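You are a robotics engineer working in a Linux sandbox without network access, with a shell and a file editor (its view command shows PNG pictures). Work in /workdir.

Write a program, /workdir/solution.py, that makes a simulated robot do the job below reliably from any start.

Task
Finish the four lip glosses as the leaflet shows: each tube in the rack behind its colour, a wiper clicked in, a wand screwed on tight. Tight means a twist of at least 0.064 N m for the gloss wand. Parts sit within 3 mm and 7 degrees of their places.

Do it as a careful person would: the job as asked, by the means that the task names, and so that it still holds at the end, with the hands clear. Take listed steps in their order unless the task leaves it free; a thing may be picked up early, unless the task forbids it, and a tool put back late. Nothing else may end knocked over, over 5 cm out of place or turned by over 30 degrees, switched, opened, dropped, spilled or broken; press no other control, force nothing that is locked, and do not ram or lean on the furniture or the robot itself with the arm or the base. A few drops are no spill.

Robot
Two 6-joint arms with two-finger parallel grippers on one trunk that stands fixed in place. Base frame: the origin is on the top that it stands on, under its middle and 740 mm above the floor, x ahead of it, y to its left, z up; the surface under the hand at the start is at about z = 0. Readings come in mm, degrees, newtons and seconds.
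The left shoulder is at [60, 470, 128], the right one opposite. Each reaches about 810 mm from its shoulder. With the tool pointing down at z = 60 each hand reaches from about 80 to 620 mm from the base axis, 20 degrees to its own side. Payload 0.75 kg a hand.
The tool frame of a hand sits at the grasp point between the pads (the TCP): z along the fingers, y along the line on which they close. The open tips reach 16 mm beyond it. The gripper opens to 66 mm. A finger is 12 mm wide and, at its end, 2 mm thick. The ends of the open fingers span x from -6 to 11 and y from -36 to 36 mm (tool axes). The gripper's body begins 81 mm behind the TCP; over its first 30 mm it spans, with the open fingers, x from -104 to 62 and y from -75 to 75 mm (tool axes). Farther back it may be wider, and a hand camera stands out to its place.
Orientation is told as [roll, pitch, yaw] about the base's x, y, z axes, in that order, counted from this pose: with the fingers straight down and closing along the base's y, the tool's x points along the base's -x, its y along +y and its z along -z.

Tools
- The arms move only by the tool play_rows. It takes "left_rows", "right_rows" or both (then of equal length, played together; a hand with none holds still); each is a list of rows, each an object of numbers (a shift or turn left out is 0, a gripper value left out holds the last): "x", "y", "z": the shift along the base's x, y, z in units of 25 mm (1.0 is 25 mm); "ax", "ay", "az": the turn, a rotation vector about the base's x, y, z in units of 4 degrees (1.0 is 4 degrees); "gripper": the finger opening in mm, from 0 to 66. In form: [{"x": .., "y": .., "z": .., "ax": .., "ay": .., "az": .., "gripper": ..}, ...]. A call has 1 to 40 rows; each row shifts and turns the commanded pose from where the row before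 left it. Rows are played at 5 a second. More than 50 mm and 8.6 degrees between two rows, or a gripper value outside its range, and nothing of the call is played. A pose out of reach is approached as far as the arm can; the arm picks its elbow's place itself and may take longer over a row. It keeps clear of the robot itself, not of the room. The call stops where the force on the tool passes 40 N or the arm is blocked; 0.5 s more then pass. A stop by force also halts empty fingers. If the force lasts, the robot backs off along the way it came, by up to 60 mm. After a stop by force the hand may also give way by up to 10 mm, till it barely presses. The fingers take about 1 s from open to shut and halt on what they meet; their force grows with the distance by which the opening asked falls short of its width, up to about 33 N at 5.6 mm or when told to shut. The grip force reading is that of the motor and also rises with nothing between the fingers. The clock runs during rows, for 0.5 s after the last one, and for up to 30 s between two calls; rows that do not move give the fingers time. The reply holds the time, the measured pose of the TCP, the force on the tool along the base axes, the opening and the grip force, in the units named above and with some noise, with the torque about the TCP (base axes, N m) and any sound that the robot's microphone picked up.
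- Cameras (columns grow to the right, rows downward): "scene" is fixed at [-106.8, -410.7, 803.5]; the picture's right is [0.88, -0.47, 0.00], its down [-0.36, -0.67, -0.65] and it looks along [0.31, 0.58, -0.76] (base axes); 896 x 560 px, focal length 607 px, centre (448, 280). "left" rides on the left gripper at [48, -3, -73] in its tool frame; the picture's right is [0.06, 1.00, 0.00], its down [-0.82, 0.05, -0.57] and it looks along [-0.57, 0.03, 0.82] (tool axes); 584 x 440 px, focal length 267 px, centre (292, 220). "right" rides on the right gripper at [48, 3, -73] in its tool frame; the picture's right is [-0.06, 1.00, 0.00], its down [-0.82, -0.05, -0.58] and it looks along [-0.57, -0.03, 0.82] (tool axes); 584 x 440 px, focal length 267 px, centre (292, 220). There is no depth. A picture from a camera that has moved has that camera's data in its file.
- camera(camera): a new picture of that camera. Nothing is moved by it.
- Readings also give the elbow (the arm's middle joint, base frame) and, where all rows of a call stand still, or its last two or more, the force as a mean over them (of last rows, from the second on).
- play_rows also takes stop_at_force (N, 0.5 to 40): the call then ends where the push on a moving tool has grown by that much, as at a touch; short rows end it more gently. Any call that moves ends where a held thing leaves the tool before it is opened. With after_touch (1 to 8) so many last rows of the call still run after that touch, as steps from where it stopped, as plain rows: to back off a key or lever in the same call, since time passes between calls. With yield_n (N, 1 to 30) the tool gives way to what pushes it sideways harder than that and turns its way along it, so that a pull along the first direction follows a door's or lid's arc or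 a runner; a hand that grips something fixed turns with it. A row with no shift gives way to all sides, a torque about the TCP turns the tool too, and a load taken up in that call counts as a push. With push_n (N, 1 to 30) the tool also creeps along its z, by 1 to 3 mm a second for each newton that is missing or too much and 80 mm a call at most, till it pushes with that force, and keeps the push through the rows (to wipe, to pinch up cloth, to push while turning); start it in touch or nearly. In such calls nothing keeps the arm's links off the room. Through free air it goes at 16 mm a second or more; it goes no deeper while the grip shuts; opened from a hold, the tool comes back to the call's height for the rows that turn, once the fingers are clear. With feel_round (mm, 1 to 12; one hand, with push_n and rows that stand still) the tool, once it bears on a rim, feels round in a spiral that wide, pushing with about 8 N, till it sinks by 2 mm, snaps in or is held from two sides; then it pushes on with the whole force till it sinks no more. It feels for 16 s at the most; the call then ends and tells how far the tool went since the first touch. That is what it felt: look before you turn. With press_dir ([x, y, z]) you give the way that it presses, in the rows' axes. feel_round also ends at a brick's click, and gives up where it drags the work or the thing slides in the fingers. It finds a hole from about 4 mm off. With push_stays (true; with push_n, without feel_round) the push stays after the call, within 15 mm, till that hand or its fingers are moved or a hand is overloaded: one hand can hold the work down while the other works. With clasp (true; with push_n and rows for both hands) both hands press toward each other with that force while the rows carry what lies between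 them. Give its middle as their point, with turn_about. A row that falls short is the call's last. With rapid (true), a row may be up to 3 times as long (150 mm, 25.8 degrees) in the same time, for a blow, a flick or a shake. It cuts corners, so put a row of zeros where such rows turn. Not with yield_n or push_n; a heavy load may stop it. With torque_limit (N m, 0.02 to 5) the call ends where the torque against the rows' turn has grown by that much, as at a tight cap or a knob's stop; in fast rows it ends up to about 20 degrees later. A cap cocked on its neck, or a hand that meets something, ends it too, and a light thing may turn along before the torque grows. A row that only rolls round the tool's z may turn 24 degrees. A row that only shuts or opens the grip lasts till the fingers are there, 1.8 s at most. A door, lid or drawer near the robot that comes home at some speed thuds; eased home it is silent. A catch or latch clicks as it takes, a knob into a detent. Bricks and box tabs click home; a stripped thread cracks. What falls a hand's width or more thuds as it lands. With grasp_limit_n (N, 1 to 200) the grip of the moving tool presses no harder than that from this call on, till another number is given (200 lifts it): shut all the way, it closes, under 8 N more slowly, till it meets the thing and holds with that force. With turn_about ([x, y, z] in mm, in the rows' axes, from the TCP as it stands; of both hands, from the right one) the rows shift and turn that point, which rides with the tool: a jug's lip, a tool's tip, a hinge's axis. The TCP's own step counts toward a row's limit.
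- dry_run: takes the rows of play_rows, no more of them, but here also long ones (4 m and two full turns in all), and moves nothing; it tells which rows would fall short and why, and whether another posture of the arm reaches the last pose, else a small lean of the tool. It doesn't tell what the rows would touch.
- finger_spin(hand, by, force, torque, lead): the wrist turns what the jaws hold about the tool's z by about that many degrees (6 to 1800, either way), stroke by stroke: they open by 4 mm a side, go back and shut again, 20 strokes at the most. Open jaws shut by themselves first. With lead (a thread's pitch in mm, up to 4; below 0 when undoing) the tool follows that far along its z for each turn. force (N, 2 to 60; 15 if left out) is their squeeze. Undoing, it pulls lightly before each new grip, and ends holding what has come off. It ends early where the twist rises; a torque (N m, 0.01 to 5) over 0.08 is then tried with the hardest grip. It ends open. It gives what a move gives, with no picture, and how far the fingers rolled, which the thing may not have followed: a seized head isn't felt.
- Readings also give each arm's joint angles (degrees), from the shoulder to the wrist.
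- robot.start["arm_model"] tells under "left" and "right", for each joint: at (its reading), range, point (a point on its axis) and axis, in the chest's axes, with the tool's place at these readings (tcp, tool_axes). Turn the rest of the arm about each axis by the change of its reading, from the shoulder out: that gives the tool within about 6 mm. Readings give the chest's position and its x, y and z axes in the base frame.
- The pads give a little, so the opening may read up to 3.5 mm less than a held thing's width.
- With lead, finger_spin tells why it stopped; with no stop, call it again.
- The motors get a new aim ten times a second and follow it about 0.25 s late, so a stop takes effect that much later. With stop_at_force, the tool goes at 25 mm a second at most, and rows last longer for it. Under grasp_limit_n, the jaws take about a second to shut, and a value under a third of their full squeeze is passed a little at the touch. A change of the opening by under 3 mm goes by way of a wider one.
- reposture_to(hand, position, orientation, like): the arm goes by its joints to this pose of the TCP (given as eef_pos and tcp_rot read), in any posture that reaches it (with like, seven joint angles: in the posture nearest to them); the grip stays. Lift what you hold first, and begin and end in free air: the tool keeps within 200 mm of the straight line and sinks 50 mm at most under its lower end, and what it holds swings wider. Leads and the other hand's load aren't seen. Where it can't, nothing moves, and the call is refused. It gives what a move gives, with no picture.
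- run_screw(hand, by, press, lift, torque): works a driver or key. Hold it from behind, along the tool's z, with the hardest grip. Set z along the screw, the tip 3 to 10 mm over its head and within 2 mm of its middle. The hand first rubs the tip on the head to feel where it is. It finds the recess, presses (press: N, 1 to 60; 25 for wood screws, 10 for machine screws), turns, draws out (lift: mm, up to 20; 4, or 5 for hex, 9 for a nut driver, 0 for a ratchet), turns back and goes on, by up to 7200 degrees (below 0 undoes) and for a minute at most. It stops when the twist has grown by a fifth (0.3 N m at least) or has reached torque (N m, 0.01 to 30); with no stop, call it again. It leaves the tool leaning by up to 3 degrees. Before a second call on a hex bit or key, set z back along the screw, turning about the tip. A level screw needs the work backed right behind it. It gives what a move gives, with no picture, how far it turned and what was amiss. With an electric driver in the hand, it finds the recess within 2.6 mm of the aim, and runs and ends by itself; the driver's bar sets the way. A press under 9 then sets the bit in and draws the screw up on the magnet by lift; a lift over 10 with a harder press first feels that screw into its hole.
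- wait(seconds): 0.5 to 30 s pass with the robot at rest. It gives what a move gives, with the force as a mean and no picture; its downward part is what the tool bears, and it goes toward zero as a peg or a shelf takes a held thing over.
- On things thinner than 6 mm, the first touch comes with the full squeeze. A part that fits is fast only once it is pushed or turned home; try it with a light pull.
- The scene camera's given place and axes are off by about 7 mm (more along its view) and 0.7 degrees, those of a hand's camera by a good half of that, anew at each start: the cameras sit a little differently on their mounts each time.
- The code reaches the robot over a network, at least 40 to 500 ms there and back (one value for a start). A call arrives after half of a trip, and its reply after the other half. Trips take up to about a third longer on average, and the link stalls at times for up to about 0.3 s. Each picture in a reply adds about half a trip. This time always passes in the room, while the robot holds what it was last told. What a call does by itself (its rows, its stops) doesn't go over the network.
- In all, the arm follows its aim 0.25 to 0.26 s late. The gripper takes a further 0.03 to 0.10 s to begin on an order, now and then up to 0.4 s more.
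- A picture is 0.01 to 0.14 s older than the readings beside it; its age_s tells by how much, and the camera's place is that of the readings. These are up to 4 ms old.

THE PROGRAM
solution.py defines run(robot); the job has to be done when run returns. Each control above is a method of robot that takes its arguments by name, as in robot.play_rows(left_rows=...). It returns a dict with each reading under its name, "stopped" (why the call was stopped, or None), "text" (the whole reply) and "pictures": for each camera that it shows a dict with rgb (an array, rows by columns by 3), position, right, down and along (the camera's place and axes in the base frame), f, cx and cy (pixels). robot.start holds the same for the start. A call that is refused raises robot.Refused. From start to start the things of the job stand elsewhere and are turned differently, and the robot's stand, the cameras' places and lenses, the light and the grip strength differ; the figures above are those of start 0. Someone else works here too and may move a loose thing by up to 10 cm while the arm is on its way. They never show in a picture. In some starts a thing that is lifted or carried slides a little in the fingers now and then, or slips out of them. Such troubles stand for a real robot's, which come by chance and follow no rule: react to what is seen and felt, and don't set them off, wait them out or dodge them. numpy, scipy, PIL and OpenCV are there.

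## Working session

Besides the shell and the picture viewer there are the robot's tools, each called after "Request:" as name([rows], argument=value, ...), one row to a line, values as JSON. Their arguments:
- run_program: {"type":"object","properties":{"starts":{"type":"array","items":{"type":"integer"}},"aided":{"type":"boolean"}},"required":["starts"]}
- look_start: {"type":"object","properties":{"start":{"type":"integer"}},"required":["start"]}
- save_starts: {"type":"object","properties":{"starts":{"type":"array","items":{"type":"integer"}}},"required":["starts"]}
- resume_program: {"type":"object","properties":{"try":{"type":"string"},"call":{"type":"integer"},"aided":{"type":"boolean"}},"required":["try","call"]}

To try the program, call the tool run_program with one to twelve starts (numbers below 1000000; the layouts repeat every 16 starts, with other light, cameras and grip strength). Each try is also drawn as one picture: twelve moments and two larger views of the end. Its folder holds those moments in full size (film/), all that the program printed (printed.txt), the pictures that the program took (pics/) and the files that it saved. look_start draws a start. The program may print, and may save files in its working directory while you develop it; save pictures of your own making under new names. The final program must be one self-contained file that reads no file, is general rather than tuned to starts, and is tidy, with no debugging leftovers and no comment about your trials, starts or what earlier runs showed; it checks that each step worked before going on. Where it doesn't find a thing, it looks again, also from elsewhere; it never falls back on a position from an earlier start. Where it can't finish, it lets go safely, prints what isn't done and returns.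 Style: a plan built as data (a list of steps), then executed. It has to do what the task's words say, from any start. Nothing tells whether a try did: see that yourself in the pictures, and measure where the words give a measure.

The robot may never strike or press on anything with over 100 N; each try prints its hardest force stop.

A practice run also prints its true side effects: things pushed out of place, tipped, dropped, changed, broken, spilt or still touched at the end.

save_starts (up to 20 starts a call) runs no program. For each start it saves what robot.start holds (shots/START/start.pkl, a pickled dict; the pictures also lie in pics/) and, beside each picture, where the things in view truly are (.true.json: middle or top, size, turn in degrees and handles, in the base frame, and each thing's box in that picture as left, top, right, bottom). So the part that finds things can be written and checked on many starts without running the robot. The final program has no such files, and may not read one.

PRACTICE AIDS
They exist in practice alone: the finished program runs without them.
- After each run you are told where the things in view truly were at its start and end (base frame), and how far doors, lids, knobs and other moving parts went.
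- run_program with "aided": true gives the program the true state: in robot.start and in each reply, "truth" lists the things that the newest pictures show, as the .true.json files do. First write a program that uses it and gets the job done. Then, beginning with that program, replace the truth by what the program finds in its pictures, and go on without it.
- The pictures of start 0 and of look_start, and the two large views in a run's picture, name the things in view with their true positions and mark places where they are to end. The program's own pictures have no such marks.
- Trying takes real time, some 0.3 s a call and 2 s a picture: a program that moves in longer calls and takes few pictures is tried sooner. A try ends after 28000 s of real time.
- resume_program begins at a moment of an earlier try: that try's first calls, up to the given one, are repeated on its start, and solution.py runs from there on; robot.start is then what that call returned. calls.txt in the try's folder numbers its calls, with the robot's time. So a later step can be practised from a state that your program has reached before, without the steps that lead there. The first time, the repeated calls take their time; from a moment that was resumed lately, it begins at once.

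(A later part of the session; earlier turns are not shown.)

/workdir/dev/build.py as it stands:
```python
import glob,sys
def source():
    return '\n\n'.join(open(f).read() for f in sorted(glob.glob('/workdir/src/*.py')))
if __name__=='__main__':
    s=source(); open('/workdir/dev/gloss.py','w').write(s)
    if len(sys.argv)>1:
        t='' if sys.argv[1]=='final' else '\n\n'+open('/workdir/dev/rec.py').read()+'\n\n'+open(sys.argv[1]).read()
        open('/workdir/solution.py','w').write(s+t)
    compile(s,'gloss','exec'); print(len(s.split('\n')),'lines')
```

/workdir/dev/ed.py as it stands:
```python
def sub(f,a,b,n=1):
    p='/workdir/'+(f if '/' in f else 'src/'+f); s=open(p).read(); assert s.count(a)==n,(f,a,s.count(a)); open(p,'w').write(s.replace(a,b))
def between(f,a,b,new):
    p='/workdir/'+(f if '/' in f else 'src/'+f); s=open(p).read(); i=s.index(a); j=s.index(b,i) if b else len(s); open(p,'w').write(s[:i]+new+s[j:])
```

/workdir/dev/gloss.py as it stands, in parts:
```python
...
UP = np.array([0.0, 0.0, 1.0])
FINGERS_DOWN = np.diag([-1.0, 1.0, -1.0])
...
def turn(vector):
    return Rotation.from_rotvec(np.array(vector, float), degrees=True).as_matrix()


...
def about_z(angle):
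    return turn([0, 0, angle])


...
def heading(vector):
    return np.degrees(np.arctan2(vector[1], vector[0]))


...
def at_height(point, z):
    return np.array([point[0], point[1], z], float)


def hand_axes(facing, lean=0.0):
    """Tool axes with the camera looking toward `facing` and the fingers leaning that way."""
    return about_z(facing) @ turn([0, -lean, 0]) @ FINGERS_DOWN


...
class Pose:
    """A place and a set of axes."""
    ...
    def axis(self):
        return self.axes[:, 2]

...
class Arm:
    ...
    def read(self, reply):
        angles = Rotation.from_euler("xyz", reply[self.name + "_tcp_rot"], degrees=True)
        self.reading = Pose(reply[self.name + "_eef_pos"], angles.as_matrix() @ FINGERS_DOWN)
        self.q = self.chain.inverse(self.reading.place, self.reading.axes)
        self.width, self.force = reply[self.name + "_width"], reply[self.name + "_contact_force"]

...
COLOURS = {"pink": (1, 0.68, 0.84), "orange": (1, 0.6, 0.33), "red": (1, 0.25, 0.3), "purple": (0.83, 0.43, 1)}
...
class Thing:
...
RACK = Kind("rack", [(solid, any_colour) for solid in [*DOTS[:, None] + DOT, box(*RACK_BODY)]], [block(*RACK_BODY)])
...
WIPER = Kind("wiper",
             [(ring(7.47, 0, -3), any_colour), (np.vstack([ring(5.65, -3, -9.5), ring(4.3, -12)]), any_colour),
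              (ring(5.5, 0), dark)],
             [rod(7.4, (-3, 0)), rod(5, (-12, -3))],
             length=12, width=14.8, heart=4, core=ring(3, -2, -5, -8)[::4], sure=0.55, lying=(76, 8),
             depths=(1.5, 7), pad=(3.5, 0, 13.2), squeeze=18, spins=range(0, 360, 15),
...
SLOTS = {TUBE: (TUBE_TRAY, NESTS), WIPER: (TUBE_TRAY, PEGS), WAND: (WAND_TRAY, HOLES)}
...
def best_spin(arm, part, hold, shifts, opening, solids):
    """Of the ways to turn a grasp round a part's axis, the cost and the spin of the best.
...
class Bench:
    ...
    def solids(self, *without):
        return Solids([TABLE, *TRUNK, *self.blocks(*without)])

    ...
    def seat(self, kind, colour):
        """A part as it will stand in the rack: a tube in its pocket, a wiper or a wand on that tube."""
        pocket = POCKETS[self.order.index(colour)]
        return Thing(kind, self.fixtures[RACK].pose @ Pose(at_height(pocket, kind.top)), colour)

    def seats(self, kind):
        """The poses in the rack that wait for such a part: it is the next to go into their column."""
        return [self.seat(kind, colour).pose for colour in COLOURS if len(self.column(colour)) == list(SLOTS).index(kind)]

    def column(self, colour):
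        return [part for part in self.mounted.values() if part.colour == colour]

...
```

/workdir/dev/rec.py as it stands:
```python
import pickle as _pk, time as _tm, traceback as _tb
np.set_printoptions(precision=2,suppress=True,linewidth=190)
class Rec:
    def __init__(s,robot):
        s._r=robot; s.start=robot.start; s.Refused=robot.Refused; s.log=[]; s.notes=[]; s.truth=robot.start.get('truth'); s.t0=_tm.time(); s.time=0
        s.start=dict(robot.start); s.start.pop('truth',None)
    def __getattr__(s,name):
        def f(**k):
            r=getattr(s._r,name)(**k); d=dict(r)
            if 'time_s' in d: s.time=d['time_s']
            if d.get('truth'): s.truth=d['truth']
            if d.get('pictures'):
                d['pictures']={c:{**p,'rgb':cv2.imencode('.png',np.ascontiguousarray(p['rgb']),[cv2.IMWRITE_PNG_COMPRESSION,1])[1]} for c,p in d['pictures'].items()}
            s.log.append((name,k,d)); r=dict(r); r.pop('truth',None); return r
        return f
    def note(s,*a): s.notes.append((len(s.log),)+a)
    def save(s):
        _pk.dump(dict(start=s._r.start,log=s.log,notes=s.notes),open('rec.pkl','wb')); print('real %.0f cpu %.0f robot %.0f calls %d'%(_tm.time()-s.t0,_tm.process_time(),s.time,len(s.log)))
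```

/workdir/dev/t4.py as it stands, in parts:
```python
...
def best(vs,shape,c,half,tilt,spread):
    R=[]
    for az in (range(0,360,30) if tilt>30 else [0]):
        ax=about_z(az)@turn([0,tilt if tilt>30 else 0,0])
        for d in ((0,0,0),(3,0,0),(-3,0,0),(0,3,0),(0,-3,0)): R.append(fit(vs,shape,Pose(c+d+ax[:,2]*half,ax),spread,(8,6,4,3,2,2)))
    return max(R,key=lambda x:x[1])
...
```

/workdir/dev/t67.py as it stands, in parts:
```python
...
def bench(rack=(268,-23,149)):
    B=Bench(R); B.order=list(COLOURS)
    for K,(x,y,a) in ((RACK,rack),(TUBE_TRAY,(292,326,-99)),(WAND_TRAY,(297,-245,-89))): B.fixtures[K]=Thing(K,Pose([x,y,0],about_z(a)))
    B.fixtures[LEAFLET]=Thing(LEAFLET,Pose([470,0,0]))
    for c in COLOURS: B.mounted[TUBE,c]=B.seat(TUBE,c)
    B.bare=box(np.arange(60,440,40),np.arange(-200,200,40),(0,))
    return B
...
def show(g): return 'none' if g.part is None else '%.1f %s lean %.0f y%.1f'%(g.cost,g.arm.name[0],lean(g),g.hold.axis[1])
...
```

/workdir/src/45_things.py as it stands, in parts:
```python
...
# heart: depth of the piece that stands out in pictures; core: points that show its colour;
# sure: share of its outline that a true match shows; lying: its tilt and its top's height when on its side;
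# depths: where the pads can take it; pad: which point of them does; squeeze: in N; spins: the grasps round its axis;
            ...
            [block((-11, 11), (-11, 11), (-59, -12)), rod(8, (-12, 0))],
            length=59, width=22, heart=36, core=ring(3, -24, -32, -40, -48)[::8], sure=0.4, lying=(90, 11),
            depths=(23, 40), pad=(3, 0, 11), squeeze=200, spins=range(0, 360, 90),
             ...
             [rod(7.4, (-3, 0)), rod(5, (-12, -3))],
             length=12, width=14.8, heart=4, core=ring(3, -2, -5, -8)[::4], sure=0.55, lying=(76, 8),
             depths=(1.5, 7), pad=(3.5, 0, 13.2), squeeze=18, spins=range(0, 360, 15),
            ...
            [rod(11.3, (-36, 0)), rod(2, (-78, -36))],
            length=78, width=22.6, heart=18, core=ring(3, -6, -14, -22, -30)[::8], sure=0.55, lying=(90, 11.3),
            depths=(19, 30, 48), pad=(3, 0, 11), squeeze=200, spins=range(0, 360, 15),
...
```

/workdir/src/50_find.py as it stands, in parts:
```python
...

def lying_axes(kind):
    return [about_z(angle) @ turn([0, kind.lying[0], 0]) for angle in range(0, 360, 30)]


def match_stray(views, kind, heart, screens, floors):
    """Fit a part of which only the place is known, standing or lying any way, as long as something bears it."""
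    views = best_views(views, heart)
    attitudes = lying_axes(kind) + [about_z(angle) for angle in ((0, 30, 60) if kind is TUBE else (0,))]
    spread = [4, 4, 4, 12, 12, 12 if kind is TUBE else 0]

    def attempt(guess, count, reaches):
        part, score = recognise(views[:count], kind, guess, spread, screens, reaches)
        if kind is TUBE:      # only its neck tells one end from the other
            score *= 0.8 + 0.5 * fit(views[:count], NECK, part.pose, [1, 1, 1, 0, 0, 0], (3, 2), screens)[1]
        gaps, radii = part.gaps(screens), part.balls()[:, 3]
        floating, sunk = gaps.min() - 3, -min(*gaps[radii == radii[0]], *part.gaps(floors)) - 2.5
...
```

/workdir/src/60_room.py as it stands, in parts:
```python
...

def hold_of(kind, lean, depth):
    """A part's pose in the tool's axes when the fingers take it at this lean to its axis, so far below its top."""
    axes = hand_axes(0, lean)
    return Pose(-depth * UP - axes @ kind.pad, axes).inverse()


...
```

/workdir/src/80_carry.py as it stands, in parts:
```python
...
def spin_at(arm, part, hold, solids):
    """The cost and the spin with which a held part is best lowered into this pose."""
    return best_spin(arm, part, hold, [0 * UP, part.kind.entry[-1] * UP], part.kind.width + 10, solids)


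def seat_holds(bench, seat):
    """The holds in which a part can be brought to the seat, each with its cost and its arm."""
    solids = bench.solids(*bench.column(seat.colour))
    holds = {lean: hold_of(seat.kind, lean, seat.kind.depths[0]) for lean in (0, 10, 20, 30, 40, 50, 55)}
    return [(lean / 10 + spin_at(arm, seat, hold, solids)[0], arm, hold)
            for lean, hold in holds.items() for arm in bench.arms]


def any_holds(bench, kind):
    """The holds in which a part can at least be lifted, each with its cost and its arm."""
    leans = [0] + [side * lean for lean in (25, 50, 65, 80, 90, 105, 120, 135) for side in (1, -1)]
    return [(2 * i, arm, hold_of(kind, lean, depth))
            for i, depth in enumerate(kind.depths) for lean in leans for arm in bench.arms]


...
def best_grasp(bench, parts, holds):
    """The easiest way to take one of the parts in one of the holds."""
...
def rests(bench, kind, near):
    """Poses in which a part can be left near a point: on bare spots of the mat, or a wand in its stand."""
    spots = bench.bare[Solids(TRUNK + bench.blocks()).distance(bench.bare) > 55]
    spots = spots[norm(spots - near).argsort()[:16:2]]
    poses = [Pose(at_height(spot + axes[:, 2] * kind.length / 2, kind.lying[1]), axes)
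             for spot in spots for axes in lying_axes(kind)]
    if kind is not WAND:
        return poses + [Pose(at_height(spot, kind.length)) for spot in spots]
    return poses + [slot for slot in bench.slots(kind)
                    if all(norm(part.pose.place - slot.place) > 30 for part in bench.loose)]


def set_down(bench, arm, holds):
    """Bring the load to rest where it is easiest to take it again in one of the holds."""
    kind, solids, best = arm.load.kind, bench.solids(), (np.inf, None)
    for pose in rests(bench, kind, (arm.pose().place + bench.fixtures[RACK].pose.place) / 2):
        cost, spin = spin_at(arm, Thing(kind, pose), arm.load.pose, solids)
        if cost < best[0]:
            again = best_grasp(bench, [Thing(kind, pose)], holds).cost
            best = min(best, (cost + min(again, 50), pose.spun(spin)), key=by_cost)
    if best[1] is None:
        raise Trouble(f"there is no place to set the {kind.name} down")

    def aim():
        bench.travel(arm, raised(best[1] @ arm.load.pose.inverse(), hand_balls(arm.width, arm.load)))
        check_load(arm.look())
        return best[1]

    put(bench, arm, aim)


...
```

```bash
cd /workdir/dev; export OMP_NUM_THREADS=1; python - <<'EOF'
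from ed import *
sub('60_room.py','''def hold_of(kind, lean, depth):
    """A part's pose in the tool's axes when the fingers take it at this lean to its axis, so far below its top."""
    axes = hand_axes(0, lean)
''','''def hold_of(kind, lean, depth, roll=0):
    """A part's pose in the tool's axes when the fingers take it at this lean to its axis, so far below its top."""
    axes = hand_axes(0, lean) @ about_z(roll)
''')
sub('80_carry.py','''    return [(2 * i, arm, hold_of(kind, lean, depth))
            for i, depth in enumerate(kind.depths) for lean in leans for arm in bench.arms]
''','''    holds = [(2 * i, hold_of(kind, lean, depth)) for i, depth in enumerate(kind.depths) for lean in leans]
    holds += [(6, hold_of(kind, 75, 5, roll)) for roll in (90, -90) if kind is WIPER]      # by its two ends
    return [(cost, arm, hold) for cost, hold in holds for arm in bench.arms]
''')
EOF
python build.py; python t67.py | head -7; cat > t68.py <<'EOF'
from t67 import *
# an upside-down wiper on the mat: how many moves to the seat?
B=bench(); holds=seat_holds(B,B.seat(WIPER,'purple'))
for start in (Pose([200,120,0],FINGERS_DOWN),B.fixtures[RACK].pose@Pose([52,9,27],FINGERS_DOWN),B.fixtures[RACK].pose@Pose([52,13.7,34.7],about_z(90)@turn([0,70,0]))):
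    w=Thing(WIPER,start); B.loose=[]
    g=best_grasp(B,[w],any_holds(B,WIPER)); best=(np.inf,None,None); t0=time.time()
    for pose in rests(B,WIPER,(start.place+B.fixtures[RACK].pose.place)/2):
        cost,spin=spin_at(g.arm,Thing(WIPER,pose),g.hold,B.solids())
        if cost<best[0]:
            again=best_grasp(B,[Thing(WIPER,pose)],holds); best=min(best,(cost+min(again.cost,50),pose,again),key=by_cost)
    print(show(g),'-> %.1f'%best[0],best[1].place,best[1].axis,show(best[2]),'%.0fs'%(time.time()-t0))
EOF
python t68.py
```

```text
1964 lines
(52, 9)
   up: 4.9 l lean -0 y0.0 / 4.0 l lean -0 y0.0
   down: none / 9.9 l lean -135 y0.0
   0: 11.9 l lean 40 y0.0 / 4.6 r lean 80 y0.0
   45: none / 48.0 r lean -65 y0.0
   90: none / 12.5 l lean 0 y-1.0
   270: none / 12.5 r lean 0 y-1.0Traceback (most recent call last):
  File "/workdir/dev/t68.py", line 11, in <module>
    print(show(g),'-> %.1f'%best[0],best[1].place,best[1].axis,show(best[2]),'%.0fs'%(time.time()-t0))
                                    ^^^^^^^^^^^^^
AttributeError: 'NoneType' object has no attribute 'place'
```

```bash
cd /workdir/dev; export OMP_NUM_THREADS=1; python - <<'EOF'
from ed import *
sub('50_find.py','''def lying_axes(kind):
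    return [about_z(angle) @ turn([0, kind.lying[0], 0]) for angle in range(0, 360, 30)]
''','''def tilted_axes(*tilts):
    return [about_z(angle) @ turn([0, tilt, 0]) for tilt in tilts for angle in range(0, 360, 30)]
''')
sub('50_find.py','attitudes = lying_axes(kind) +','attitudes = tilted_axes(kind.lying[0]) +')
sub('80_carry.py','for spot in spots for axes in lying_axes(kind)]','for spot in spots for axes in tilted_axes(*{kind.lying[0], 90})]')
sub('dev/t68.py',"    print(show(g),","    if best[1] is None: print(show(g),'no rest'); continue\n    print(show(g),")
EOF
grep -n lying_axes ../src/*; python build.py; python t68.py
```

```text
1964 lines
9.6 l lean -135 y0.0 no rest
9.9 l lean -135 y0.0 no rest
12.5 l lean 0 y-1.0 -> 16.3 [142.91  85.04   8.  ] [0.49 0.84 0.24] 12.0 l lean 40 y0.0 39s
```

```bash
cd /workdir/dev; export OMP_NUM_THREADS=1; cat > t69.py <<'EOF'
from t67 import *
B=bench(); arm=B.arms[0]; S=B.solids()
for lean_ in (120,135,150,-120,-135,-150):
  for depth in (1.5,7):
    h=hold_of(WIPER,lean_,depth); out=[]
    c=best_spin(arm,Thing(WIPER,Pose([200,150,0],FINGERS_DOWN)),h,[0*UP],21,S)[0]
    for tilt,z in ((76,8),(90,8),(90,10),(105,9)):
        out.append(min(spin_at(arm,Thing(WIPER,Pose([200,150,z],ax)),h,S)[0] for ax in tilted_axes(tilt)))
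    print(lean_,depth,'pick %.1f'%c,np.round(out,1))
EOF
python t69.py
```

```text
120 1.5 pick inf [6.4 5.1 3.8 3.2]
120 7 pick inf [9.7 5.1 3.8 2.7]
135 1.5 pick inf [inf 5.9 4.2 4.1]
135 7 pick inf [inf 5.9 4.2 3.4]
150 1.5 pick inf [inf inf inf 4.6]
150 7 pick 6.0 [inf inf inf 3.9]
-120 1.5 pick inf [46.8  4.7  3.3  2.9]
-120 7 pick inf [inf 4.7 3.4 2.4]
-135 1.5 pick inf [ inf  inf 51.2  3.7]
-135 7 pick 7.6 [ inf  inf 51.2  3. ]
-150 1.5 pick inf [ inf  inf  inf 76.2]
-150 7 pick 6.3 [ inf  inf  inf 27.3]
```

```bash
cd /workdir/dev; export OMP_NUM_THREADS=1; python - <<'EOF'
from ed import *
sub('50_find.py','''def tilted_axes(*tilts):
    return [about_z(angle) @ turn([0, tilt, 0]) for tilt in tilts for angle in range(0, 360, 30)]
''','''def tilted_axes(tilt):
    return [about_z(angle) @ turn([0, tilt, 0]) for angle in range(0, 360, 30)]
''')
sub('50_find.py','attitudes = tilted_axes(kind.lying[0]) +','attitudes = tilted_axes(min(kind.lying)) +')
sub('80_carry.py','''    poses = [Pose(at_height(spot + axes[:, 2] * kind.length / 2, kind.lying[1]), axes)
             for spot in spots for axes in tilted_axes(*{kind.lying[0], 90})]''','''    poses = [Pose(at_height(spot + axes[:, 2] * kind.length / 2, top), axes)
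             for tilt, top in kind.lying.items() for spot in spots for axes in tilted_axes(tilt)]''')
sub('45_things.py','lying=(90, 11),','lying={90: 11},')
sub('45_things.py','lying=(76, 8),','lying={76: 8, 105: 9.5},')
sub('45_things.py','lying=(90, 11.3),','lying={90: 11.3},')
sub('45_things.py',"lying: its tilt and its top's height when on its side;","lying: tilts at which it is laid down, and its top's heights;")
sub('80_carry.py','''        if cost < best[0]:
            again = best_grasp(bench, [Thing(kind, pose)], holds).cost
''','''        if cost < best[0]:
            again = best_grasp(bench, [Thing(kind, at_rest(kind, pose))], holds).cost
''')
sub('80_carry.py','''def set_down(''','''def at_rest(kind, pose):
    """The pose into which a part sinks that is let go in this one."""
    tilt, top = min(kind.lying.items())
    lying = Pose(at_height(pose.place, top), about_z(heading(pose.axis)) @ turn([0, tilt, 0]))
    return lying if pose.axis[2] < 0 else pose


def set_down(''')
sub('dev/t68.py',"again=best_grasp(B,[Thing(WIPER,pose)],holds)","again=best_grasp(B,[Thing(WIPER,at_rest(WIPER,pose))],holds)")
EOF
python build.py; python t68.py; awk 'length>120{print FILENAME": "FNR}' ../src/*
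```

```text
1971 lines
9.6 l lean -135 y0.0 -> 14.5 [225.02 162.9    9.5 ] [ 0.84  0.48 -0.26] 11.4 l lean 40 y0.0 20s
9.9 l lean -135 y0.0 -> 14.8 [265.8 120.    9.5] [ 0.97  0.   -0.26] 11.5 l lean 40 y0.0 14s
12.5 l lean 0 y-1.0 -> 16.3 [142.91  85.04   8.  ] [0.49 0.84 0.24] 12.0 l lean 40 y0.0 41s
../src/70_bench.py: 46
```

```bash
cd /workdir/dev; export OMP_NUM_THREADS=1; python - <<'EOF'
from ed import *
sub('70_bench.py','''        """The poses in the rack that wait for such a part: it is the next to go into their column."""
        return [self.seat(kind, colour).pose for colour in COLOURS if len(self.column(colour)) == list(SLOTS).index(kind)]
''','''        """The poses in the rack that wait for such a part: it is the next to go into their column."""
        below = list(SLOTS).index(kind)
        return [self.seat(kind, colour).pose for colour in COLOURS if len(self.column(colour)) == below]
''')
EOF
python build.py; cat > lint.py <<'EOF'
import ast,collections,re,builtins,symtable
s=open('gloss.py').read(); t=ast.parse(s)
use=collections.Counter(); defs=set()
for n in ast.walk(t):
    if isinstance(n,ast.Name): (defs.add(n.id) if isinstance(n.ctx,ast.Store) else use.update([n.id]))
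    elif isinstance(n,ast.Attribute): (defs.add(n.attr) if isinstance(n.ctx,ast.Store) else use.update([n.attr]))
    elif isinstance(n,(ast.FunctionDef,ast.ClassDef)): defs.add(n.name)
    elif isinstance(n,ast.keyword) and n.arg: pass
    elif isinstance(n,ast.alias): defs.add((n.asname or n.name).split('.')[0])
    elif isinstance(n,ast.arg): defs.add(n.arg)
print('unused',sorted(d for d in defs if not use[d] and not d.startswith('_')))
import gloss
def walk(tb):
    for y in tb.get_symbols():
        if y.is_global() and y.is_referenced() and not hasattr(gloss,y.get_name()) and not hasattr(builtins,y.get_name()): print('undefined',tb.get_name(),y.get_name())
    for c in tb.get_children(): walk(c)
walk(symtable.symtable(s,'g','exec'))
for f in ast.walk(t):
    if isinstance(f,ast.FunctionDef):
        loads={n.id for n in ast.walk(f) if isinstance(n,ast.Name) and isinstance(n.ctx,ast.Load)}
        st={n.id for n in ast.walk(f) if isinstance(n,ast.Name) and isinstance(n.ctx,ast.Store)}|{a.arg for a in f.args.args}
        if st-loads-{'_','self'}: print('local unused',f.name,st-loads-{'_','self'})
print('long',[i+1 for i,l in enumerate(s.split('\n')) if len(l)>120])
EOF
python lint.py; cat t22.py | head -40
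```

```text
1972 lines
unused ['run']
undefined top solid
undefined top x
undefined top y
undefined top radius
undefined top top
long []
from t21 import *
for r in sys.argv[1:]:
    A,V,W,C,fixed=setup(r); L=Thing(LEAFLET,find_leaflet(W))
    screens=Solids([b for t in fixed for b in t.blocks()]+[TABLE]); found=[]
    err=lambda th:min(((th.pose.outer([0,0,-th.kind.length/2])-t['centre'],t['tilt'],t['name']) for t in things(V,th.kind.name) if 'tray' not in t['name']),key=lambda x:norm(x[0]))
    print(r,'bare',len(find_bare_spots(W)))
    for kind in (TUBE,WIPER,WAND):
        tray=[t for t in fixed if t.kind is SLOTS[kind][0]][0]; out=[]
        for s in SLOTS[kind][1]:
            th,sc=match_slot(W,kind,tray.pose@Pose(s),screens); e=err(th); ok=norm(e[0])<11 and e[1]<5
            out.append('%.2f%s'%(sc,'' if ok else ' EMPTY'))
            if ok: found.append(th)
        print('  ',kind.name,' | '.join(out),end='')
    print()
    for kind in (TUBE,WAND,WIPER):
        if sum(t.kind is kind for t in found)==4: continue
        taken=[b for t in found+[fixed[0],L] for b in t.blocks()]+fixed[2].blocks()[1:]
        scr=Solids([b for t in fixed+found for b in t.blocks()]+[TABLE]); false=[]
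        for b in blobs(W,kind,taken):
            th,sc=match_stray(W,kind,b,scr); e=err(th)
            if norm(e[0])>30: false.append(round(sc,2)); continue
            print('     ',kind.name,b.round(),'%.2f'%sc,'tilt %.0f'%angle_between(th.pose.axis,UP),(e[0].round(1),e[1]),end=' ')
            cv=[v for v in V if v.tag not in('survey','rack') and norm(v.camera.place-b)<260 and v.shows(v.pixels(b)[None],20)[0]]
            if len(cv)>1:
                th,sc=match_stray(cv,kind,th.heart(),scr); print('close',len(cv),'%.2f'%sc,'tilt %.0f az %.0f'%(angle_between(th.pose.axis,UP),heading(th.pose.axis)),err(th)[0].round(1),end='')
            print()
        print('      false',kind.name,[float(x) for x in false])
```

```bash
cd /workdir/dev; python build.py final; cp -r ../src src_022; grep -c "FAULT\|_say\|open(" ../solution.py
```

```text
1972 lines
0
```

Request:
run_program(starts=[96,97,98,99,100,101,102,103,104,105,106,107], aided=false)

```text
start 96: the program ran to its end; ended at 1313 s after 660 calls; force stops 0; side effects: none; picture: runs/022_start96/film.png
truly, at the start (base frame, mm): filling rack middle [306.0, 134.0, 14.0], turned -59.0 degrees; pink gloss tube middle [331.0, 363.0, 35.0], turned -86.0 degrees; orange gloss tube middle [324.0, 471.0, 35.0], turned -86.0 degrees; red gloss tube middle [335.0, 310.0, 35.0], turned -86.0 degrees; purple gloss tube middle [328.0, 417.0, 35.0], turned -86.0 degrees; white wiper middle [224.0, 465.0, 21.0], turned 94.0 degrees; gloss wand middle [270.0, -27.0, 39.0], turned 114.0 degrees; white wiper middle [228.0, 411.0, 21.0], turned 94.0 degrees; gloss wand middle [278.0, -120.0, 52.0], turned 93.0 degrees; white wiper middle [231.0, 357.0, 21.0], turned 94.0 degrees; gloss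 wand middle [281.0, -174.0, 52.0], turned 93.0 degrees; white wiper middle [235.0, 303.0, 21.0], turned 94.0 degrees; gloss wand middle [269.0, -258.0, 18.0], turned -99.0 degrees; wand tray middle [299.0, -146.0, 28.0], turned -87.0 degrees; tube tray middle [285.0, 387.0, 11.0], turned -86.0 degrees; gloss leaflet middle [547.0, 159.0, 133.0], turned -91.0 degrees
truly, at the end (base frame, mm): filling rack middle [307.0, 134.0, 14.0], turned -59.0 degrees; pink gloss tube middle [274.0, 205.0, 35.0], turned -61.0 degrees; orange gloss tube middle [301.0, 161.0, 35.0], turned -61.0 degrees; red gloss tube middle [328.0, 116.0, 35.0], turned -152.0 degrees; purple gloss tube middle [355.0, 72.0, 35.0], turned -151.0 degrees; gloss wand middle [274.0, 205.0, 52.0], turned 142.0 degrees; gloss wand middle [328.0, 116.0, 52.0], turned 59.0 degrees; gloss wand middle [355.0, 72.0, 52.0], turned 28.0 degrees; gloss wand middle [301.0, 161.0, 52.0], turned -135.0 degrees; tube tray middle [284.0, 388.0, 11.0], turned -86.0 degrees; wand tray middle [299.0, -146.0, 28.0], turned -87.0 degrees
All four glosses are finished.

start 97: the program ran to its end; ended at 1631 s after 742 calls; force stops 0; side effects: none; picture: runs/022_start97/film.png
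truly, at the start (base frame, mm): filling rack middle [197.0, 55.0, 14.0], turned 28.0 degrees; pink gloss tube middle [298.0, 315.0, 35.0], turned -96.0 degrees; orange gloss tube middle [309.0, 422.0, 35.0], turned -96.0 degrees; red gloss tube middle [293.0, 261.0, 35.0], turned -96.0 degrees; purple gloss tube middle [304.0, 369.0, 35.0], turned -96.0 degrees; white wiper middle [193.0, 414.0, 11.0], turned -6.0 degrees; gloss wand middle [159.0, -29.0, 12.0], turned -86.0 degrees; white wiper middle [204.0, 378.0, 21.0], turned 84.0 degrees; gloss wand middle [225.0, -168.0, 52.0], turned 90.0 degrees; white wiper middle [199.0, 325.0, 21.0], turned 84.0 degrees; gloss wand middle [225.0, -222.0, 52.0], turned 90.0 degrees; white wiper middle [175.0, 253.0, 11.0], turned -46.0 degrees; gloss wand middle [225.0, -276.0, 52.0], turned 90.0 degrees; wand tray middle [245.0, -195.0, 28.0], turned -90.0 degrees; gloss leaflet middle [522.0, 67.0, 133.0], turned -89.0 degrees; tube tray middle [256.0, 346.0, 11.0], turned -96.0 degrees
truly, at the end (base frame, mm): filling rack middle [197.0, 55.0, 14.0], turned 27.0 degrees; pink gloss tube middle [124.0, 27.0, 35.0], turned -65.0 degrees; orange gloss tube middle [170.0, 51.0, 35.0], turned -155.0 degrees; red gloss tube middle [216.0, 75.0, 35.0], turned -155.0 degrees; purple gloss tube middle [263.0, 99.0, 35.0], turned -155.0 degrees; gloss wand middle [124.0, 27.0, 52.0], turned 158.0 degrees; gloss wand middle [170.0, 51.0, 52.0], turned 84.0 degrees; gloss wand middle [216.0, 75.0, 52.0], turned 87.0 degrees; gloss wand middle [263.0, 99.0, 52.0], turned -20.0 degrees; tube tray middle [256.0, 346.0, 11.0], turned -96.0 degrees; wand tray middle [245.0, -195.0, 28.0], turned -90.0 degrees
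All four glosses are finished.

start 98: the program ran to its end; ended at 1405 s after 704 calls; force stops 0; side effects: none; picture: runs/022_start98/film.png
truly, at the start (base frame, mm): filling rack middle [255.0, 47.0, 14.0], turned 152.0 degrees; pink gloss tube middle [344.0, 248.0, 35.0], turned -92.0 degrees; orange gloss tube middle [347.0, 356.0, 35.0], turned -92.0 degrees; red gloss tube middle [342.0, 194.0, 35.0], turned -92.0 degrees; purple gloss tube middle [345.0, 302.0, 35.0], turned -92.0 degrees; white wiper middle [247.0, 359.0, 21.0], turned 88.0 degrees; gloss wand middle [287.0, -164.0, 52.0], turned 83.0 degrees; white wiper middle [245.0, 305.0, 21.0], turned 88.0 degrees; gloss wand middle [281.0, -218.0, 52.0], turned 83.0 degrees; white wiper middle [244.0, 251.0, 21.0], turned 88.0 degrees; gloss wand middle [274.0, -271.0, 52.0], turned 83.0 degrees; white wiper middle [242.0, 197.0, 21.0], turned 88.0 degrees; gloss wand middle [260.0, -358.0, 51.0], turned 145.0 degrees; gloss leaflet middle [561.0, 13.0, 133.0], turned -86.0 degrees; wand tray middle [297.0, -247.0, 28.0], turned -97.0 degrees; tube tray middle [300.0, 276.0, 11.0], turned -92.0 degrees
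truly, at the end (base frame, mm): filling rack middle [255.0, 47.0, 14.0], turned 152.0 degrees; pink gloss tube middle [320.0, 3.0, 35.0], turned -120.0 degrees; orange gloss tube middle [274.0, 27.0, 35.0], turned -120.0 degrees; red gloss tube middle [228.0, 51.0, 35.0], turned -120.0 degrees; purple gloss tube middle [182.0, 75.0, 35.0], turned -120.0 degrees; gloss wand middle [182.0, 75.0, 52.0], turned 90.0 degrees; gloss wand middle [274.0, 27.0, 52.0], turned 90.0 degrees; gloss wand middle [228.0, 51.0, 52.0], turned 105.0 degrees; gloss wand middle [320.0, 3.0, 52.0], turned -96.0 degrees; tube tray middle [299.0, 277.0, 11.0], turned -92.0 degrees; wand tray middle [298.0, -247.0, 28.0], turned -97.0 degrees
All four glosses are finished.

start 99: the program ran to its end; ended at 1343 s after 675 calls; force stops 0; side effects: none; picture: runs/022_start99/film.png
truly, at the start (base frame, mm): filling rack middle [297.0, 11.0, 14.0], turned 56.0 degrees; pink gloss tube middle [329.0, 247.0, 35.0], turned -94.0 degrees; orange gloss tube middle [337.0, 355.0, 35.0], turned -94.0 degrees; red gloss tube middle [325.0, 193.0, 35.0], turned -94.0 degrees; purple gloss tube middle [333.0, 301.0, 35.0], turned -94.0 degrees; white wiper middle [254.0, 372.0, 11.0], turned 118.0 degrees; gloss wand middle [275.0, -164.0, 52.0], turned 90.0 degrees; white wiper middle [233.0, 309.0, 21.0], turned 86.0 degrees; gloss wand middle [275.0, -218.0, 52.0], turned 90.0 degrees; white wiper middle [229.0, 255.0, 21.0], turned 86.0 degrees; gloss wand middle [275.0, -272.0, 52.0], turned 90.0 degrees; white wiper middle [225.0, 201.0, 21.0], turned 86.0 degrees; gloss wand middle [322.0, -380.0, 12.0], turned 92.0 degrees; wand tray middle [295.0, -245.0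, 28.0], turned -90.0 degrees; tube tray middle [286.0, 277.0, 11.0], turned -94.0 degrees; gloss leaflet middle [559.0, 18.0, 133.0], turned -90.0 degrees
truly, at the end (base frame, mm): filling rack middle [297.0, 11.0, 14.0], turned 55.0 degrees; pink gloss tube middle [245.0, -48.0, 35.0], turned -38.0 degrees; orange gloss tube middle [275.0, -5.0, 35.0], turned -127.0 degrees; red gloss tube middle [305.0, 38.0, 35.0], turned -128.0 degrees; purple gloss tube middle [334.0, 81.0, 35.0], turned -127.0 degrees; gloss wand middle [275.0, -5.0, 52.0], turned 98.0 degrees; gloss wand middle [305.0, 38.0, 52.0], turned 82.0 degrees; gloss wand middle [334.0, 81.0, 52.0], turned 8.0 degrees; gloss wand middle [245.0, -48.0, 52.0], turned 2.0 degrees; tube tray middle [284.0, 279.0, 11.0], turned -95.0 degrees; wand tray middle [295.0, -245.0, 28.0], turned -90.0 degrees
All four glosses are finished.

start 100: the program ran to its end; ended at 2283 s after 1132 calls; force stops 2, the hardest at 50 N; side effects: none; picture: runs/022_start100/film.png
truly, at the start (base frame, mm): filling rack middle [353.0, 129.0, 14.0], turned 161.0 degrees; pink gloss tube middle [392.0, 387.0, 35.0], turned -89.0 degrees; orange gloss tube middle [390.0, 495.0, 35.0], turned -89.0 degrees; red gloss tube middle [393.0, 333.0, 35.0], turned -89.0 degrees; purple gloss tube middle [391.0, 441.0, 35.0], turned -89.0 degrees; white wiper middle [290.0, 493.0, 21.0], turned 91.0 degrees; gloss wand middle [294.0, -84.0, 17.0], turned 121.0 degrees; white wiper middle [291.0, 439.0, 21.0], turned 91.0 degrees; gloss wand middle [286.0, -142.0, 52.0], turned 100.0 degrees; white wiper middle [292.0, 385.0, 21.0], turned 91.0 degrees; gloss wand middle [295.0, -195.0,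 52.0], turned 100.0 degrees; white wiper middle [293.0, 331.0, 21.0], turned 91.0 degrees; gloss wand middle [305.0, -249.0, 52.0], turned 100.0 degrees; wand tray middle [311.0, -165.0, 28.0], turned -80.0 degrees; tube tray middle [346.0, 413.0, 11.0], turned -89.0 degrees; gloss leaflet middle [612.0, 118.0, 133.0], turned -89.0 degrees
truly, at the end (base frame, mm): filling rack middle [353.0, 129.0, 14.0], turned 161.0 degrees; pink gloss tube middle [424.0, 95.0, 35.0], turned -110.0 degrees; orange gloss tube middle [374.0, 112.0, 35.0], turned 159.0 degrees; red gloss tube middle [325.0, 128.0, 35.0], turned -111.0 degrees; purple gloss tube middle [276.0, 145.0, 35.0], turned -109.0 degrees; white wiper middle [276.0, 145.0, 62.0], turned -36.0 degrees; gloss wand middle [424.0, 95.0, 52.0], turned 130.0 degrees; gloss wand middle [374.0, 112.0, 52.0], turned -142.0 degrees; gloss wand middle [325.0, 128.0, 52.0], turned -156.0 degrees; tube tray middle [344.0, 414.0, 11.0], turned -89.0 degrees; wand tray middle [153.0, -344.0, 28.0], turned -45.0 degrees
pink, set a wand in the tube: the wand is not where it was seen
orange, set a wand in the tube: the orange pocket is out of this grasp's reach
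purple, set a wand in the tube: the fingers shut to 0.1 mm, not on the wand
purple, set a wand in the tube: the right arm was stopped: stopped in row 3 (right hand): the force on the tool passed its limit at 44 N (the readings are from after the stop); the commanded pose is now the measured one
purple, set a wand in the tube: the right arm was stopped: stopped in row 4 (right hand): the force on the tool passed its limit at 50 N (the readings are from after the stop); the commanded pose is now the measured one
purple, set a wand in the tube: the fingers shut to 0.1 mm, not on the wand
purple, set a wand in the tube: the fingers shut to 0.1 mm, not on the wand
purple, set a wand in the tube: the fingers shut to 0.0 mm, not on the wand
Not done: purple, set a wand in the tube
Not done: purple, screw the wand tight

start 101: the program ran to its end; ended at 1370 s after 687 calls; force stops 0; side effects: none; picture: runs/022_start101/film.png
truly, at the start (base frame, mm): filling rack middle [214.0, -14.0, 14.0], turned -20.0 degrees; pink gloss tube middle [386.0, 226.0, 35.0], turned -93.0 degrees; orange gloss tube middle [392.0, 334.0, 35.0], turned -93.0 degrees; red gloss tube middle [384.0, 172.0, 35.0], turned -93.0 degrees; purple gloss tube middle [389.0, 280.0, 35.0], turned -93.0 degrees; white wiper middle [292.0, 339.0, 21.0], turned 87.0 degrees; gloss wand middle [336.0, -144.0, 12.0], turned -8.0 degrees; white wiper middle [289.0, 285.0, 21.0], turned 87.0 degrees; gloss wand middle [329.0, -263.0, 52.0], turned 88.0 degrees; white wiper middle [286.0, 231.0, 21.0], turned 87.0 degrees; gloss wand middle [327.0, -317.0, 52.0], turned 88.0 degrees; white wiper middle [284.0, 177.0, 21.0], turned 87.0 degrees; gloss wand middle [324.0,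 -371.0, 52.0], turned 88.0 degrees; tube tray middle [343.0, 255.0, 11.0], turned -93.0 degrees; wand tray middle [348.0, -291.0, 28.0], turned -92.0 degrees; gloss leaflet middle [600.0, -83.0, 133.0], turned -92.0 degrees
truly, at the end (base frame, mm): filling rack middle [214.0, -15.0, 14.0], turned -20.0 degrees; pink gloss tube middle [144.0, 20.0, 35.0], turned -113.0 degrees; orange gloss tube middle [193.0, 2.0, 35.0], turned -113.0 degrees; red gloss tube middle [242.0, -16.0, 35.0], turned -113.0 degrees; purple gloss tube middle [291.0, -34.0, 35.0], turned -113.0 degrees; gloss wand middle [144.0, 20.0, 52.0], turned -45.0 degrees; gloss wand middle [193.0, 2.0, 52.0], turned -158.0 degrees; gloss wand middle [242.0, -16.0, 52.0], turned 36.0 degrees; gloss wand middle [291.0, -34.0, 52.0], turned 51.0 degrees; wand tray middle [348.0, -291.0, 28.0], turned -92.0 degrees; tube tray middle [342.0, 256.0, 11.0], turned -93.0 degrees
All four glosses are finished.

start 102: the program ran to its end; ended at 1119 s after 574 calls; force stops 0; side effects: none; picture: runs/022_start102/film.png
truly, at the start (base frame, mm): filling rack middle [291.0, 97.0, 14.0], turned -90.0 degrees; pink gloss tube middle [325.0, 369.0, 35.0], turned -88.0 degrees; orange gloss tube middle [323.0, 477.0, 35.0], turned -88.0 degrees; red gloss tube middle [327.0, 315.0, 35.0], turned -88.0 degrees; purple gloss tube middle [324.0, 423.0, 35.0], turned -88.0 degrees; white wiper middle [223.0, 474.0, 21.0], turned 92.0 degrees; gloss wand middle [267.0, -62.0, 52.0], turned 90.0 degrees; white wiper middle [224.0, 420.0, 21.0], turned 92.0 degrees; gloss wand middle [267.0, -116.0, 52.0], turned 90.0 degrees; white wiper middle [226.0, 366.0, 21.0], turned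 92.0 degrees; gloss wand middle [267.0, -170.0, 52.0], turned 90.0 degrees; white wiper middle [227.0, 312.0, 21.0], turned 92.0 degrees; gloss wand middle [322.0, -303.0, 12.0], turned 108.0 degrees; wand tray middle [287.0, -143.0, 28.0], turned -90.0 degrees; gloss leaflet middle [524.0, 97.0, 133.0], turned -90.0 degrees; tube tray middle [280.0, 395.0, 11.0], turned -88.0 degrees
truly, at the end (base frame, mm): filling rack middle [291.0, 96.0, 14.0], turned -90.0 degrees; pink gloss tube middle [300.0, 174.0, 35.0], turned -92.0 degrees; orange gloss tube middle [300.0, 122.0, 35.0], turned -93.0 degrees; red gloss tube middle [300.0, 70.0, 35.0], turned -93.0 degrees; purple gloss tube middle [300.0, 18.0, 35.0], turned 178.0 degrees; gloss wand middle [300.0, 122.0, 52.0], turned 57.0 degrees; gloss wand middle [300.0, 70.0, 52.0], turned 103.0 degrees; gloss wand middle [300.0, 18.0, 52.0], turned 102.0 degrees; gloss wand middle [300.0, 174.0, 52.0], turned 61.0 degrees; tube tray middle [279.0, 395.0, 11.0], turned -89.0 degrees; wand tray middle [287.0, -143.0, 28.0], turned -90.0 degrees
All four glosses are finished.

start 103: the program ran to its end; ended at 1868 s after 928 calls; force stops 0; side effects: none; picture: runs/022_start103/film.png
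truly, at the start (base frame, mm): filling rack middle [269.0, 8.0, 14.0], turned -92.0 degrees; pink gloss tube middle [346.0, 289.0, 35.0], turned -83.0 degrees; orange gloss tube middle [333.0, 396.0, 35.0], turned -83.0 degrees; red gloss tube middle [353.0, 235.0, 35.0], turned -83.0 degrees; purple gloss tube middle [340.0, 343.0, 35.0], turned -83.0 degrees; white wiper middle [236.0, 410.0, 12.0], turned 16.0 degrees; gloss wand middle [270.0, -186.0, 52.0], turned 87.0 degrees; white wiper middle [240.0, 330.0, 21.0], turned 97.0 degrees; gloss wand middle [255.0, -242.0, 17.0], turned 88.0 degrees; white wiper middle [247.0, 277.0, 21.0], turned 97.0 degrees; gloss wand middle [265.0, -293.0, 52.0], turned 87.0 degrees; white wiper middle [254.0, 223.0, 21.0], turned 97.0 degrees; gloss wand middle [262.0, -347.0, 52.0], turned 87.0 degrees; wand tray middle [286.0, -267.0, 28.0], turned -93.0 degrees; tube tray middle [298.0, 310.0, 11.0], turned -83.0 degrees; gloss leaflet middle [570.0, -87.0, 133.0], turned -92.0 degrees
truly, at the end (base frame, mm): filling rack middle [269.0, 7.0, 14.0], turned -92.0 degrees; pink gloss tube middle [281.0, 85.0, 35.0], turned -94.0 degrees; orange gloss tube middle [279.0, 33.0, 35.0], turned -94.0 degrees; red gloss tube middle [277.0, -19.0, 35.0], turned -94.0 degrees; purple gloss tube middle [275.0, -71.0, 35.0], turned 85.0 degrees; gloss wand middle [279.0, 33.0, 52.0], turned 100.0 degrees; gloss wand middle [281.0, 85.0, 52.0], turned 112.0 degrees; gloss wand middle [277.0, -19.0, 52.0], turned 132.0 degrees; gloss wand middle [275.0, -71.0, 52.0], turned 146.0 degrees; tube tray middle [298.0, 311.0, 11.0], turned -83.0 degrees; wand tray middle [277.0, -267.0, 28.0], turned -92.0 degrees
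pink, set a wiper in the neck: the fingers shut to 0.0 mm, not on the wiper
pink, set a wiper in the neck: the wiper does not go into its place
All four glosses are finished.

start 104: the program ran to its end; ended at 1219 s after 666 calls; force stops 0; side effects: none; picture: runs/022_start104/film.png
truly, at the start (base frame, mm): filling rack middle [230.0, 72.0, 14.0], turned -26.0 degrees; pink gloss tube middle [333.0, 301.0, 35.0], turned -92.0 degrees; orange gloss tube middle [336.0, 409.0, 35.0], turned -92.0 degrees; red gloss tube middle [331.0, 247.0, 35.0], turned -92.0 degrees; purple gloss tube middle [334.0, 355.0, 35.0], turned -92.0 degrees; white wiper middle [236.0, 413.0, 21.0], turned 88.0 degrees; gloss wand middle [264.0, -136.0, 52.0], turned 88.0 degrees; white wiper middle [235.0, 359.0, 21.0], turned 88.0 degrees; gloss wand middle [262.0, -190.0, 52.0], turned 88.0 degrees; white wiper middle [251.0, 296.0, 11.0], turned 3.0 degrees; gloss wand middle [260.0, -244.0, 52.0], turned 88.0 degrees; white wiper middle [231.0, 251.0, 21.0], turned 88.0 degrees; tube tray middle [289.0, 330.0, 11.0], turned -92.0 degrees; gloss leaflet middle [557.0, 57.0, 133.0], turned -94.0 degrees; wand tray middle [281.0, -218.0, 28.0], turned -92.0 degrees
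truly, at the end (base frame, mm): filling rack middle [230.0, 71.0, 14.0], turned -26.0 degrees; pink gloss tube middle [164.0, 113.0, 35.0], turned -119.0 degrees; orange gloss tube middle [210.0, 91.0, 35.0], turned -119.0 degrees; red gloss tube middle [257.0, 68.0, 35.0], turned -119.0 degrees; purple gloss tube middle [304.0, 45.0, 35.0], turned -119.0 degrees; gloss wand middle [164.0, 113.0, 52.0], turned 106.0 degrees; gloss wand middle [210.0, 91.0, 52.0], turned 106.0 degrees; gloss wand middle [257.0, 68.0, 52.0], turned 106.0 degrees; gloss wand middle [304.0, 45.0, 52.0], turned 109.0 degrees; tube tray middle [288.0, 330.0, 11.0], turned -92.0 degrees; wand tray middle [281.0, -217.0, 28.0], turned -92.0 degrees
All four glosses are finished.

start 105: the program ran to its end; ended at 1230 s after 667 calls; force stops 0; side effects: none; picture: runs/022_start105/film.png
truly, at the start (base frame, mm): filling rack middle [275.0, -29.0, 14.0], turned -114.0 degrees; pink gloss tube middle [336.0, 235.0, 35.0], turned -89.0 degrees; orange gloss tube middle [333.0, 343.0, 35.0], turned -89.0 degrees; red gloss tube middle [337.0, 181.0, 35.0], turned -89.0 degrees; purple gloss tube middle [335.0, 289.0, 35.0], turned -89.0 degrees; white wiper middle [233.0, 340.0, 21.0], turned 91.0 degrees; gloss wand middle [258.0, -232.0, 52.0], turned 91.0 degrees; gloss wand middle [259.0, -286.0, 52.0], turned 91.0 degrees; white wiper middle [218.0, 252.0, 11.0], turned -114.0 degrees; gloss wand middle [260.0, -340.0, 52.0], turned 91.0 degrees; white wiper middle [237.0, 178.0, 21.0], turned 91.0 degrees; gloss wand middle [261.0, -394.0, 52.0], turned 91.0 degrees; wand tray middle [280.0, -313.0, 28.0], turned -89.0 degrees; gloss leaflet middle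 [548.0, -126.0, 133.0], turned -90.0 degrees; tube tray middle [290.0, 261.0, 11.0], turned -89.0 degrees
truly, at the end (base frame, mm): filling rack middle [275.0, -29.0, 14.0], turned -114.0 degrees; pink gloss tube middle [315.0, 39.0, 35.0], turned -117.0 degrees; orange gloss tube middle [294.0, -9.0, 35.0], turned -116.0 degrees; red gloss tube middle [273.0, -56.0, 35.0], turned -116.0 degrees; purple gloss tube middle [251.0, -104.0, 35.0], turned 153.0 degrees; gloss wand middle [315.0, 39.0, 52.0], turned 93.0 degrees; gloss wand middle [294.0, -9.0, 52.0], turned 108.0 degrees; gloss wand middle [273.0, -56.0, 52.0], turned 125.0 degrees; gloss wand middle [251.0, -104.0, 52.0], turned 139.0 degrees; wand tray middle [280.0, -313.0, 28.0], turned -89.0 degrees; tube tray middle [289.0, 261.0, 11.0], turned -89.0 degrees
All four glosses are finished.

start 106: the program ran to its end; ended at 1442 s after 728 calls; force stops 0; side effects: none; picture: runs/022_start106/film.png
truly, at the start (base frame, mm): filling rack middle [263.0, 45.0, 14.0], turned 22.0 degrees; pink gloss tube middle [332.0, 253.0, 35.0], turned -88.0 degrees; orange gloss tube middle [327.0, 361.0, 35.0], turned -88.0 degrees; red gloss tube middle [334.0, 199.0, 35.0], turned -88.0 degrees; purple gloss tube middle [330.0, 307.0, 35.0], turned -88.0 degrees; white wiper middle [227.0, 356.0, 21.0], turned 92.0 degrees; gloss wand middle [312.0, -84.0, 12.0], turned -87.0 degrees; white wiper middle [230.0, 302.0, 21.0], turned 92.0 degrees; gloss wand middle [246.0, -247.0, 52.0], turned 77.0 degrees; white wiper middle [232.0, 248.0, 21.0], turned 92.0 degrees; gloss wand middle [234.0, -299.0, 52.0], turned 77.0 degrees; white wiper middle [234.0, 194.0,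 21.0], turned 92.0 degrees; gloss wand middle [221.0, -352.0, 52.0], turned 77.0 degrees; gloss leaflet middle [536.0, -100.0, 133.0], turned -85.0 degrees; tube tray middle [286.0, 278.0, 11.0], turned -88.0 degrees; wand tray middle [259.0, -277.0, 28.0], turned -103.0 degrees
truly, at the end (base frame, mm): filling rack middle [263.0, 45.0, 14.0], turned 22.0 degrees; pink gloss tube middle [187.0, 24.0, 35.0], turned -71.0 degrees; orange gloss tube middle [235.0, 43.0, 35.0], turned -70.0 degrees; red gloss tube middle [284.0, 62.0, 35.0], turned -161.0 degrees; purple gloss tube middle [332.0, 82.0, 35.0], turned -161.0 degrees; gloss wand middle [187.0, 24.0, 52.0], turned -25.0 degrees; gloss wand middle [235.0, 43.0, 52.0], turned 64.0 degrees; gloss wand middle [284.0, 62.0, 52.0], turned -41.0 degrees; gloss wand middle [332.0, 82.0, 52.0], turned -25.0 degrees; wand tray middle [259.0, -277.0, 28.0], turned -103.0 degrees; tube tray middle [285.0, 278.0, 11.0], turned -88.0 degrees
All four glosses are finished.

start 107: the program ran to its end; ended at 1367 s after 732 calls; force stops 0; side effects: none; picture: runs/022_start107/film.png
truly, at the start (base frame, mm): filling rack middle [273.0, 5.0, 14.0], turned 63.0 degrees; pink gloss tube middle [350.0, 240.0, 35.0], turned -86.0 degrees; orange gloss tube middle [343.0, 348.0, 35.0], turned -86.0 degrees; red gloss tube middle [353.0, 186.0, 35.0], turned -86.0 degrees; purple gloss tube middle [347.0, 294.0, 35.0], turned -86.0 degrees; white wiper middle [226.0, 360.0, 11.0], turned -135.0 degrees; gloss wand middle [275.0, -164.0, 52.0], turned 90.0 degrees; white wiper middle [247.0, 288.0, 21.0], turned 94.0 degrees; gloss wand middle [275.0, -218.0, 52.0], turned 90.0 degrees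; white wiper middle [250.0, 234.0, 21.0], turned 94.0 degrees; gloss wand middle [275.0, -272.0, 52.0], turned 90.0 degrees; white wiper middle [254.0, 180.0, 21.0], turned 94.0 degrees; gloss wand middle [223.0, -376.0, 12.0], turned -77.0 degrees; wand tray middle [295.0, -245.0, 28.0], turned -90.0 degrees; gloss leaflet middle [562.0, 20.0, 133.0], turned -89.0 degrees; tube tray middle [303.0, 264.0, 11.0], turned -86.0 degrees
truly, at the end (base frame, mm): filling rack middle [274.0, 6.0, 14.0], turned 62.0 degrees; pink gloss tube middle [230.0, -59.0, 35.0], turned -120.0 degrees; orange gloss tube middle [254.0, -13.0, 35.0], turned -120.0 degrees; red gloss tube middle [278.0, 33.0, 35.0], turned -121.0 degrees; purple gloss tube middle [302.0, 79.0, 35.0], turned -120.0 degrees; gloss wand middle [254.0, -13.0, 52.0], turned 89.0 degrees; gloss wand middle [278.0, 33.0, 52.0], turned 105.0 degrees; gloss wand middle [302.0, 79.0, 52.0], turned 105.0 degrees; gloss wand middle [230.0, -59.0, 52.0], turned -3.0 degrees; tube tray middle [303.0, 265.0, 11.0], turned -87.0 degrees; wand tray middle [294.0, -246.0, 28.0], turned -90.0 degrees
All four glosses are finished.
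```

```bash
cd /workdir/runs/022_start100; ls | head; ls pics | wc -l; ls pics | sed -n '1,6p'; ls film; cat pics/$(ls pics | grep json | sed -n 5p) | head -c 900
```

```text
calls.txt
film
film.png
pics
printed.txt
solution.py
574
000_left.json
000_left.png
000_right.json
000_right.png
000_scene.json
000_scene.png
00_0s.png
01_59s.png
02_138s.png
03_216s.png
04_340s.png
05_522s.png
06_809s.png
07_1001s.png
08_1238s.png
09_1533s.png
10_1885s.png
11_2283s.png
{"position": [334.9, 331.8, 355.6], "right": [0.9985, 0.0486, 0.0244], "down": [0.0435, -0.9831, 0.1775], "along": [0.0327, -0.1762, -0.9839], "f": 267.1, "cx": 292.0, "cy": 220.0, "age_s": 0.047}
```

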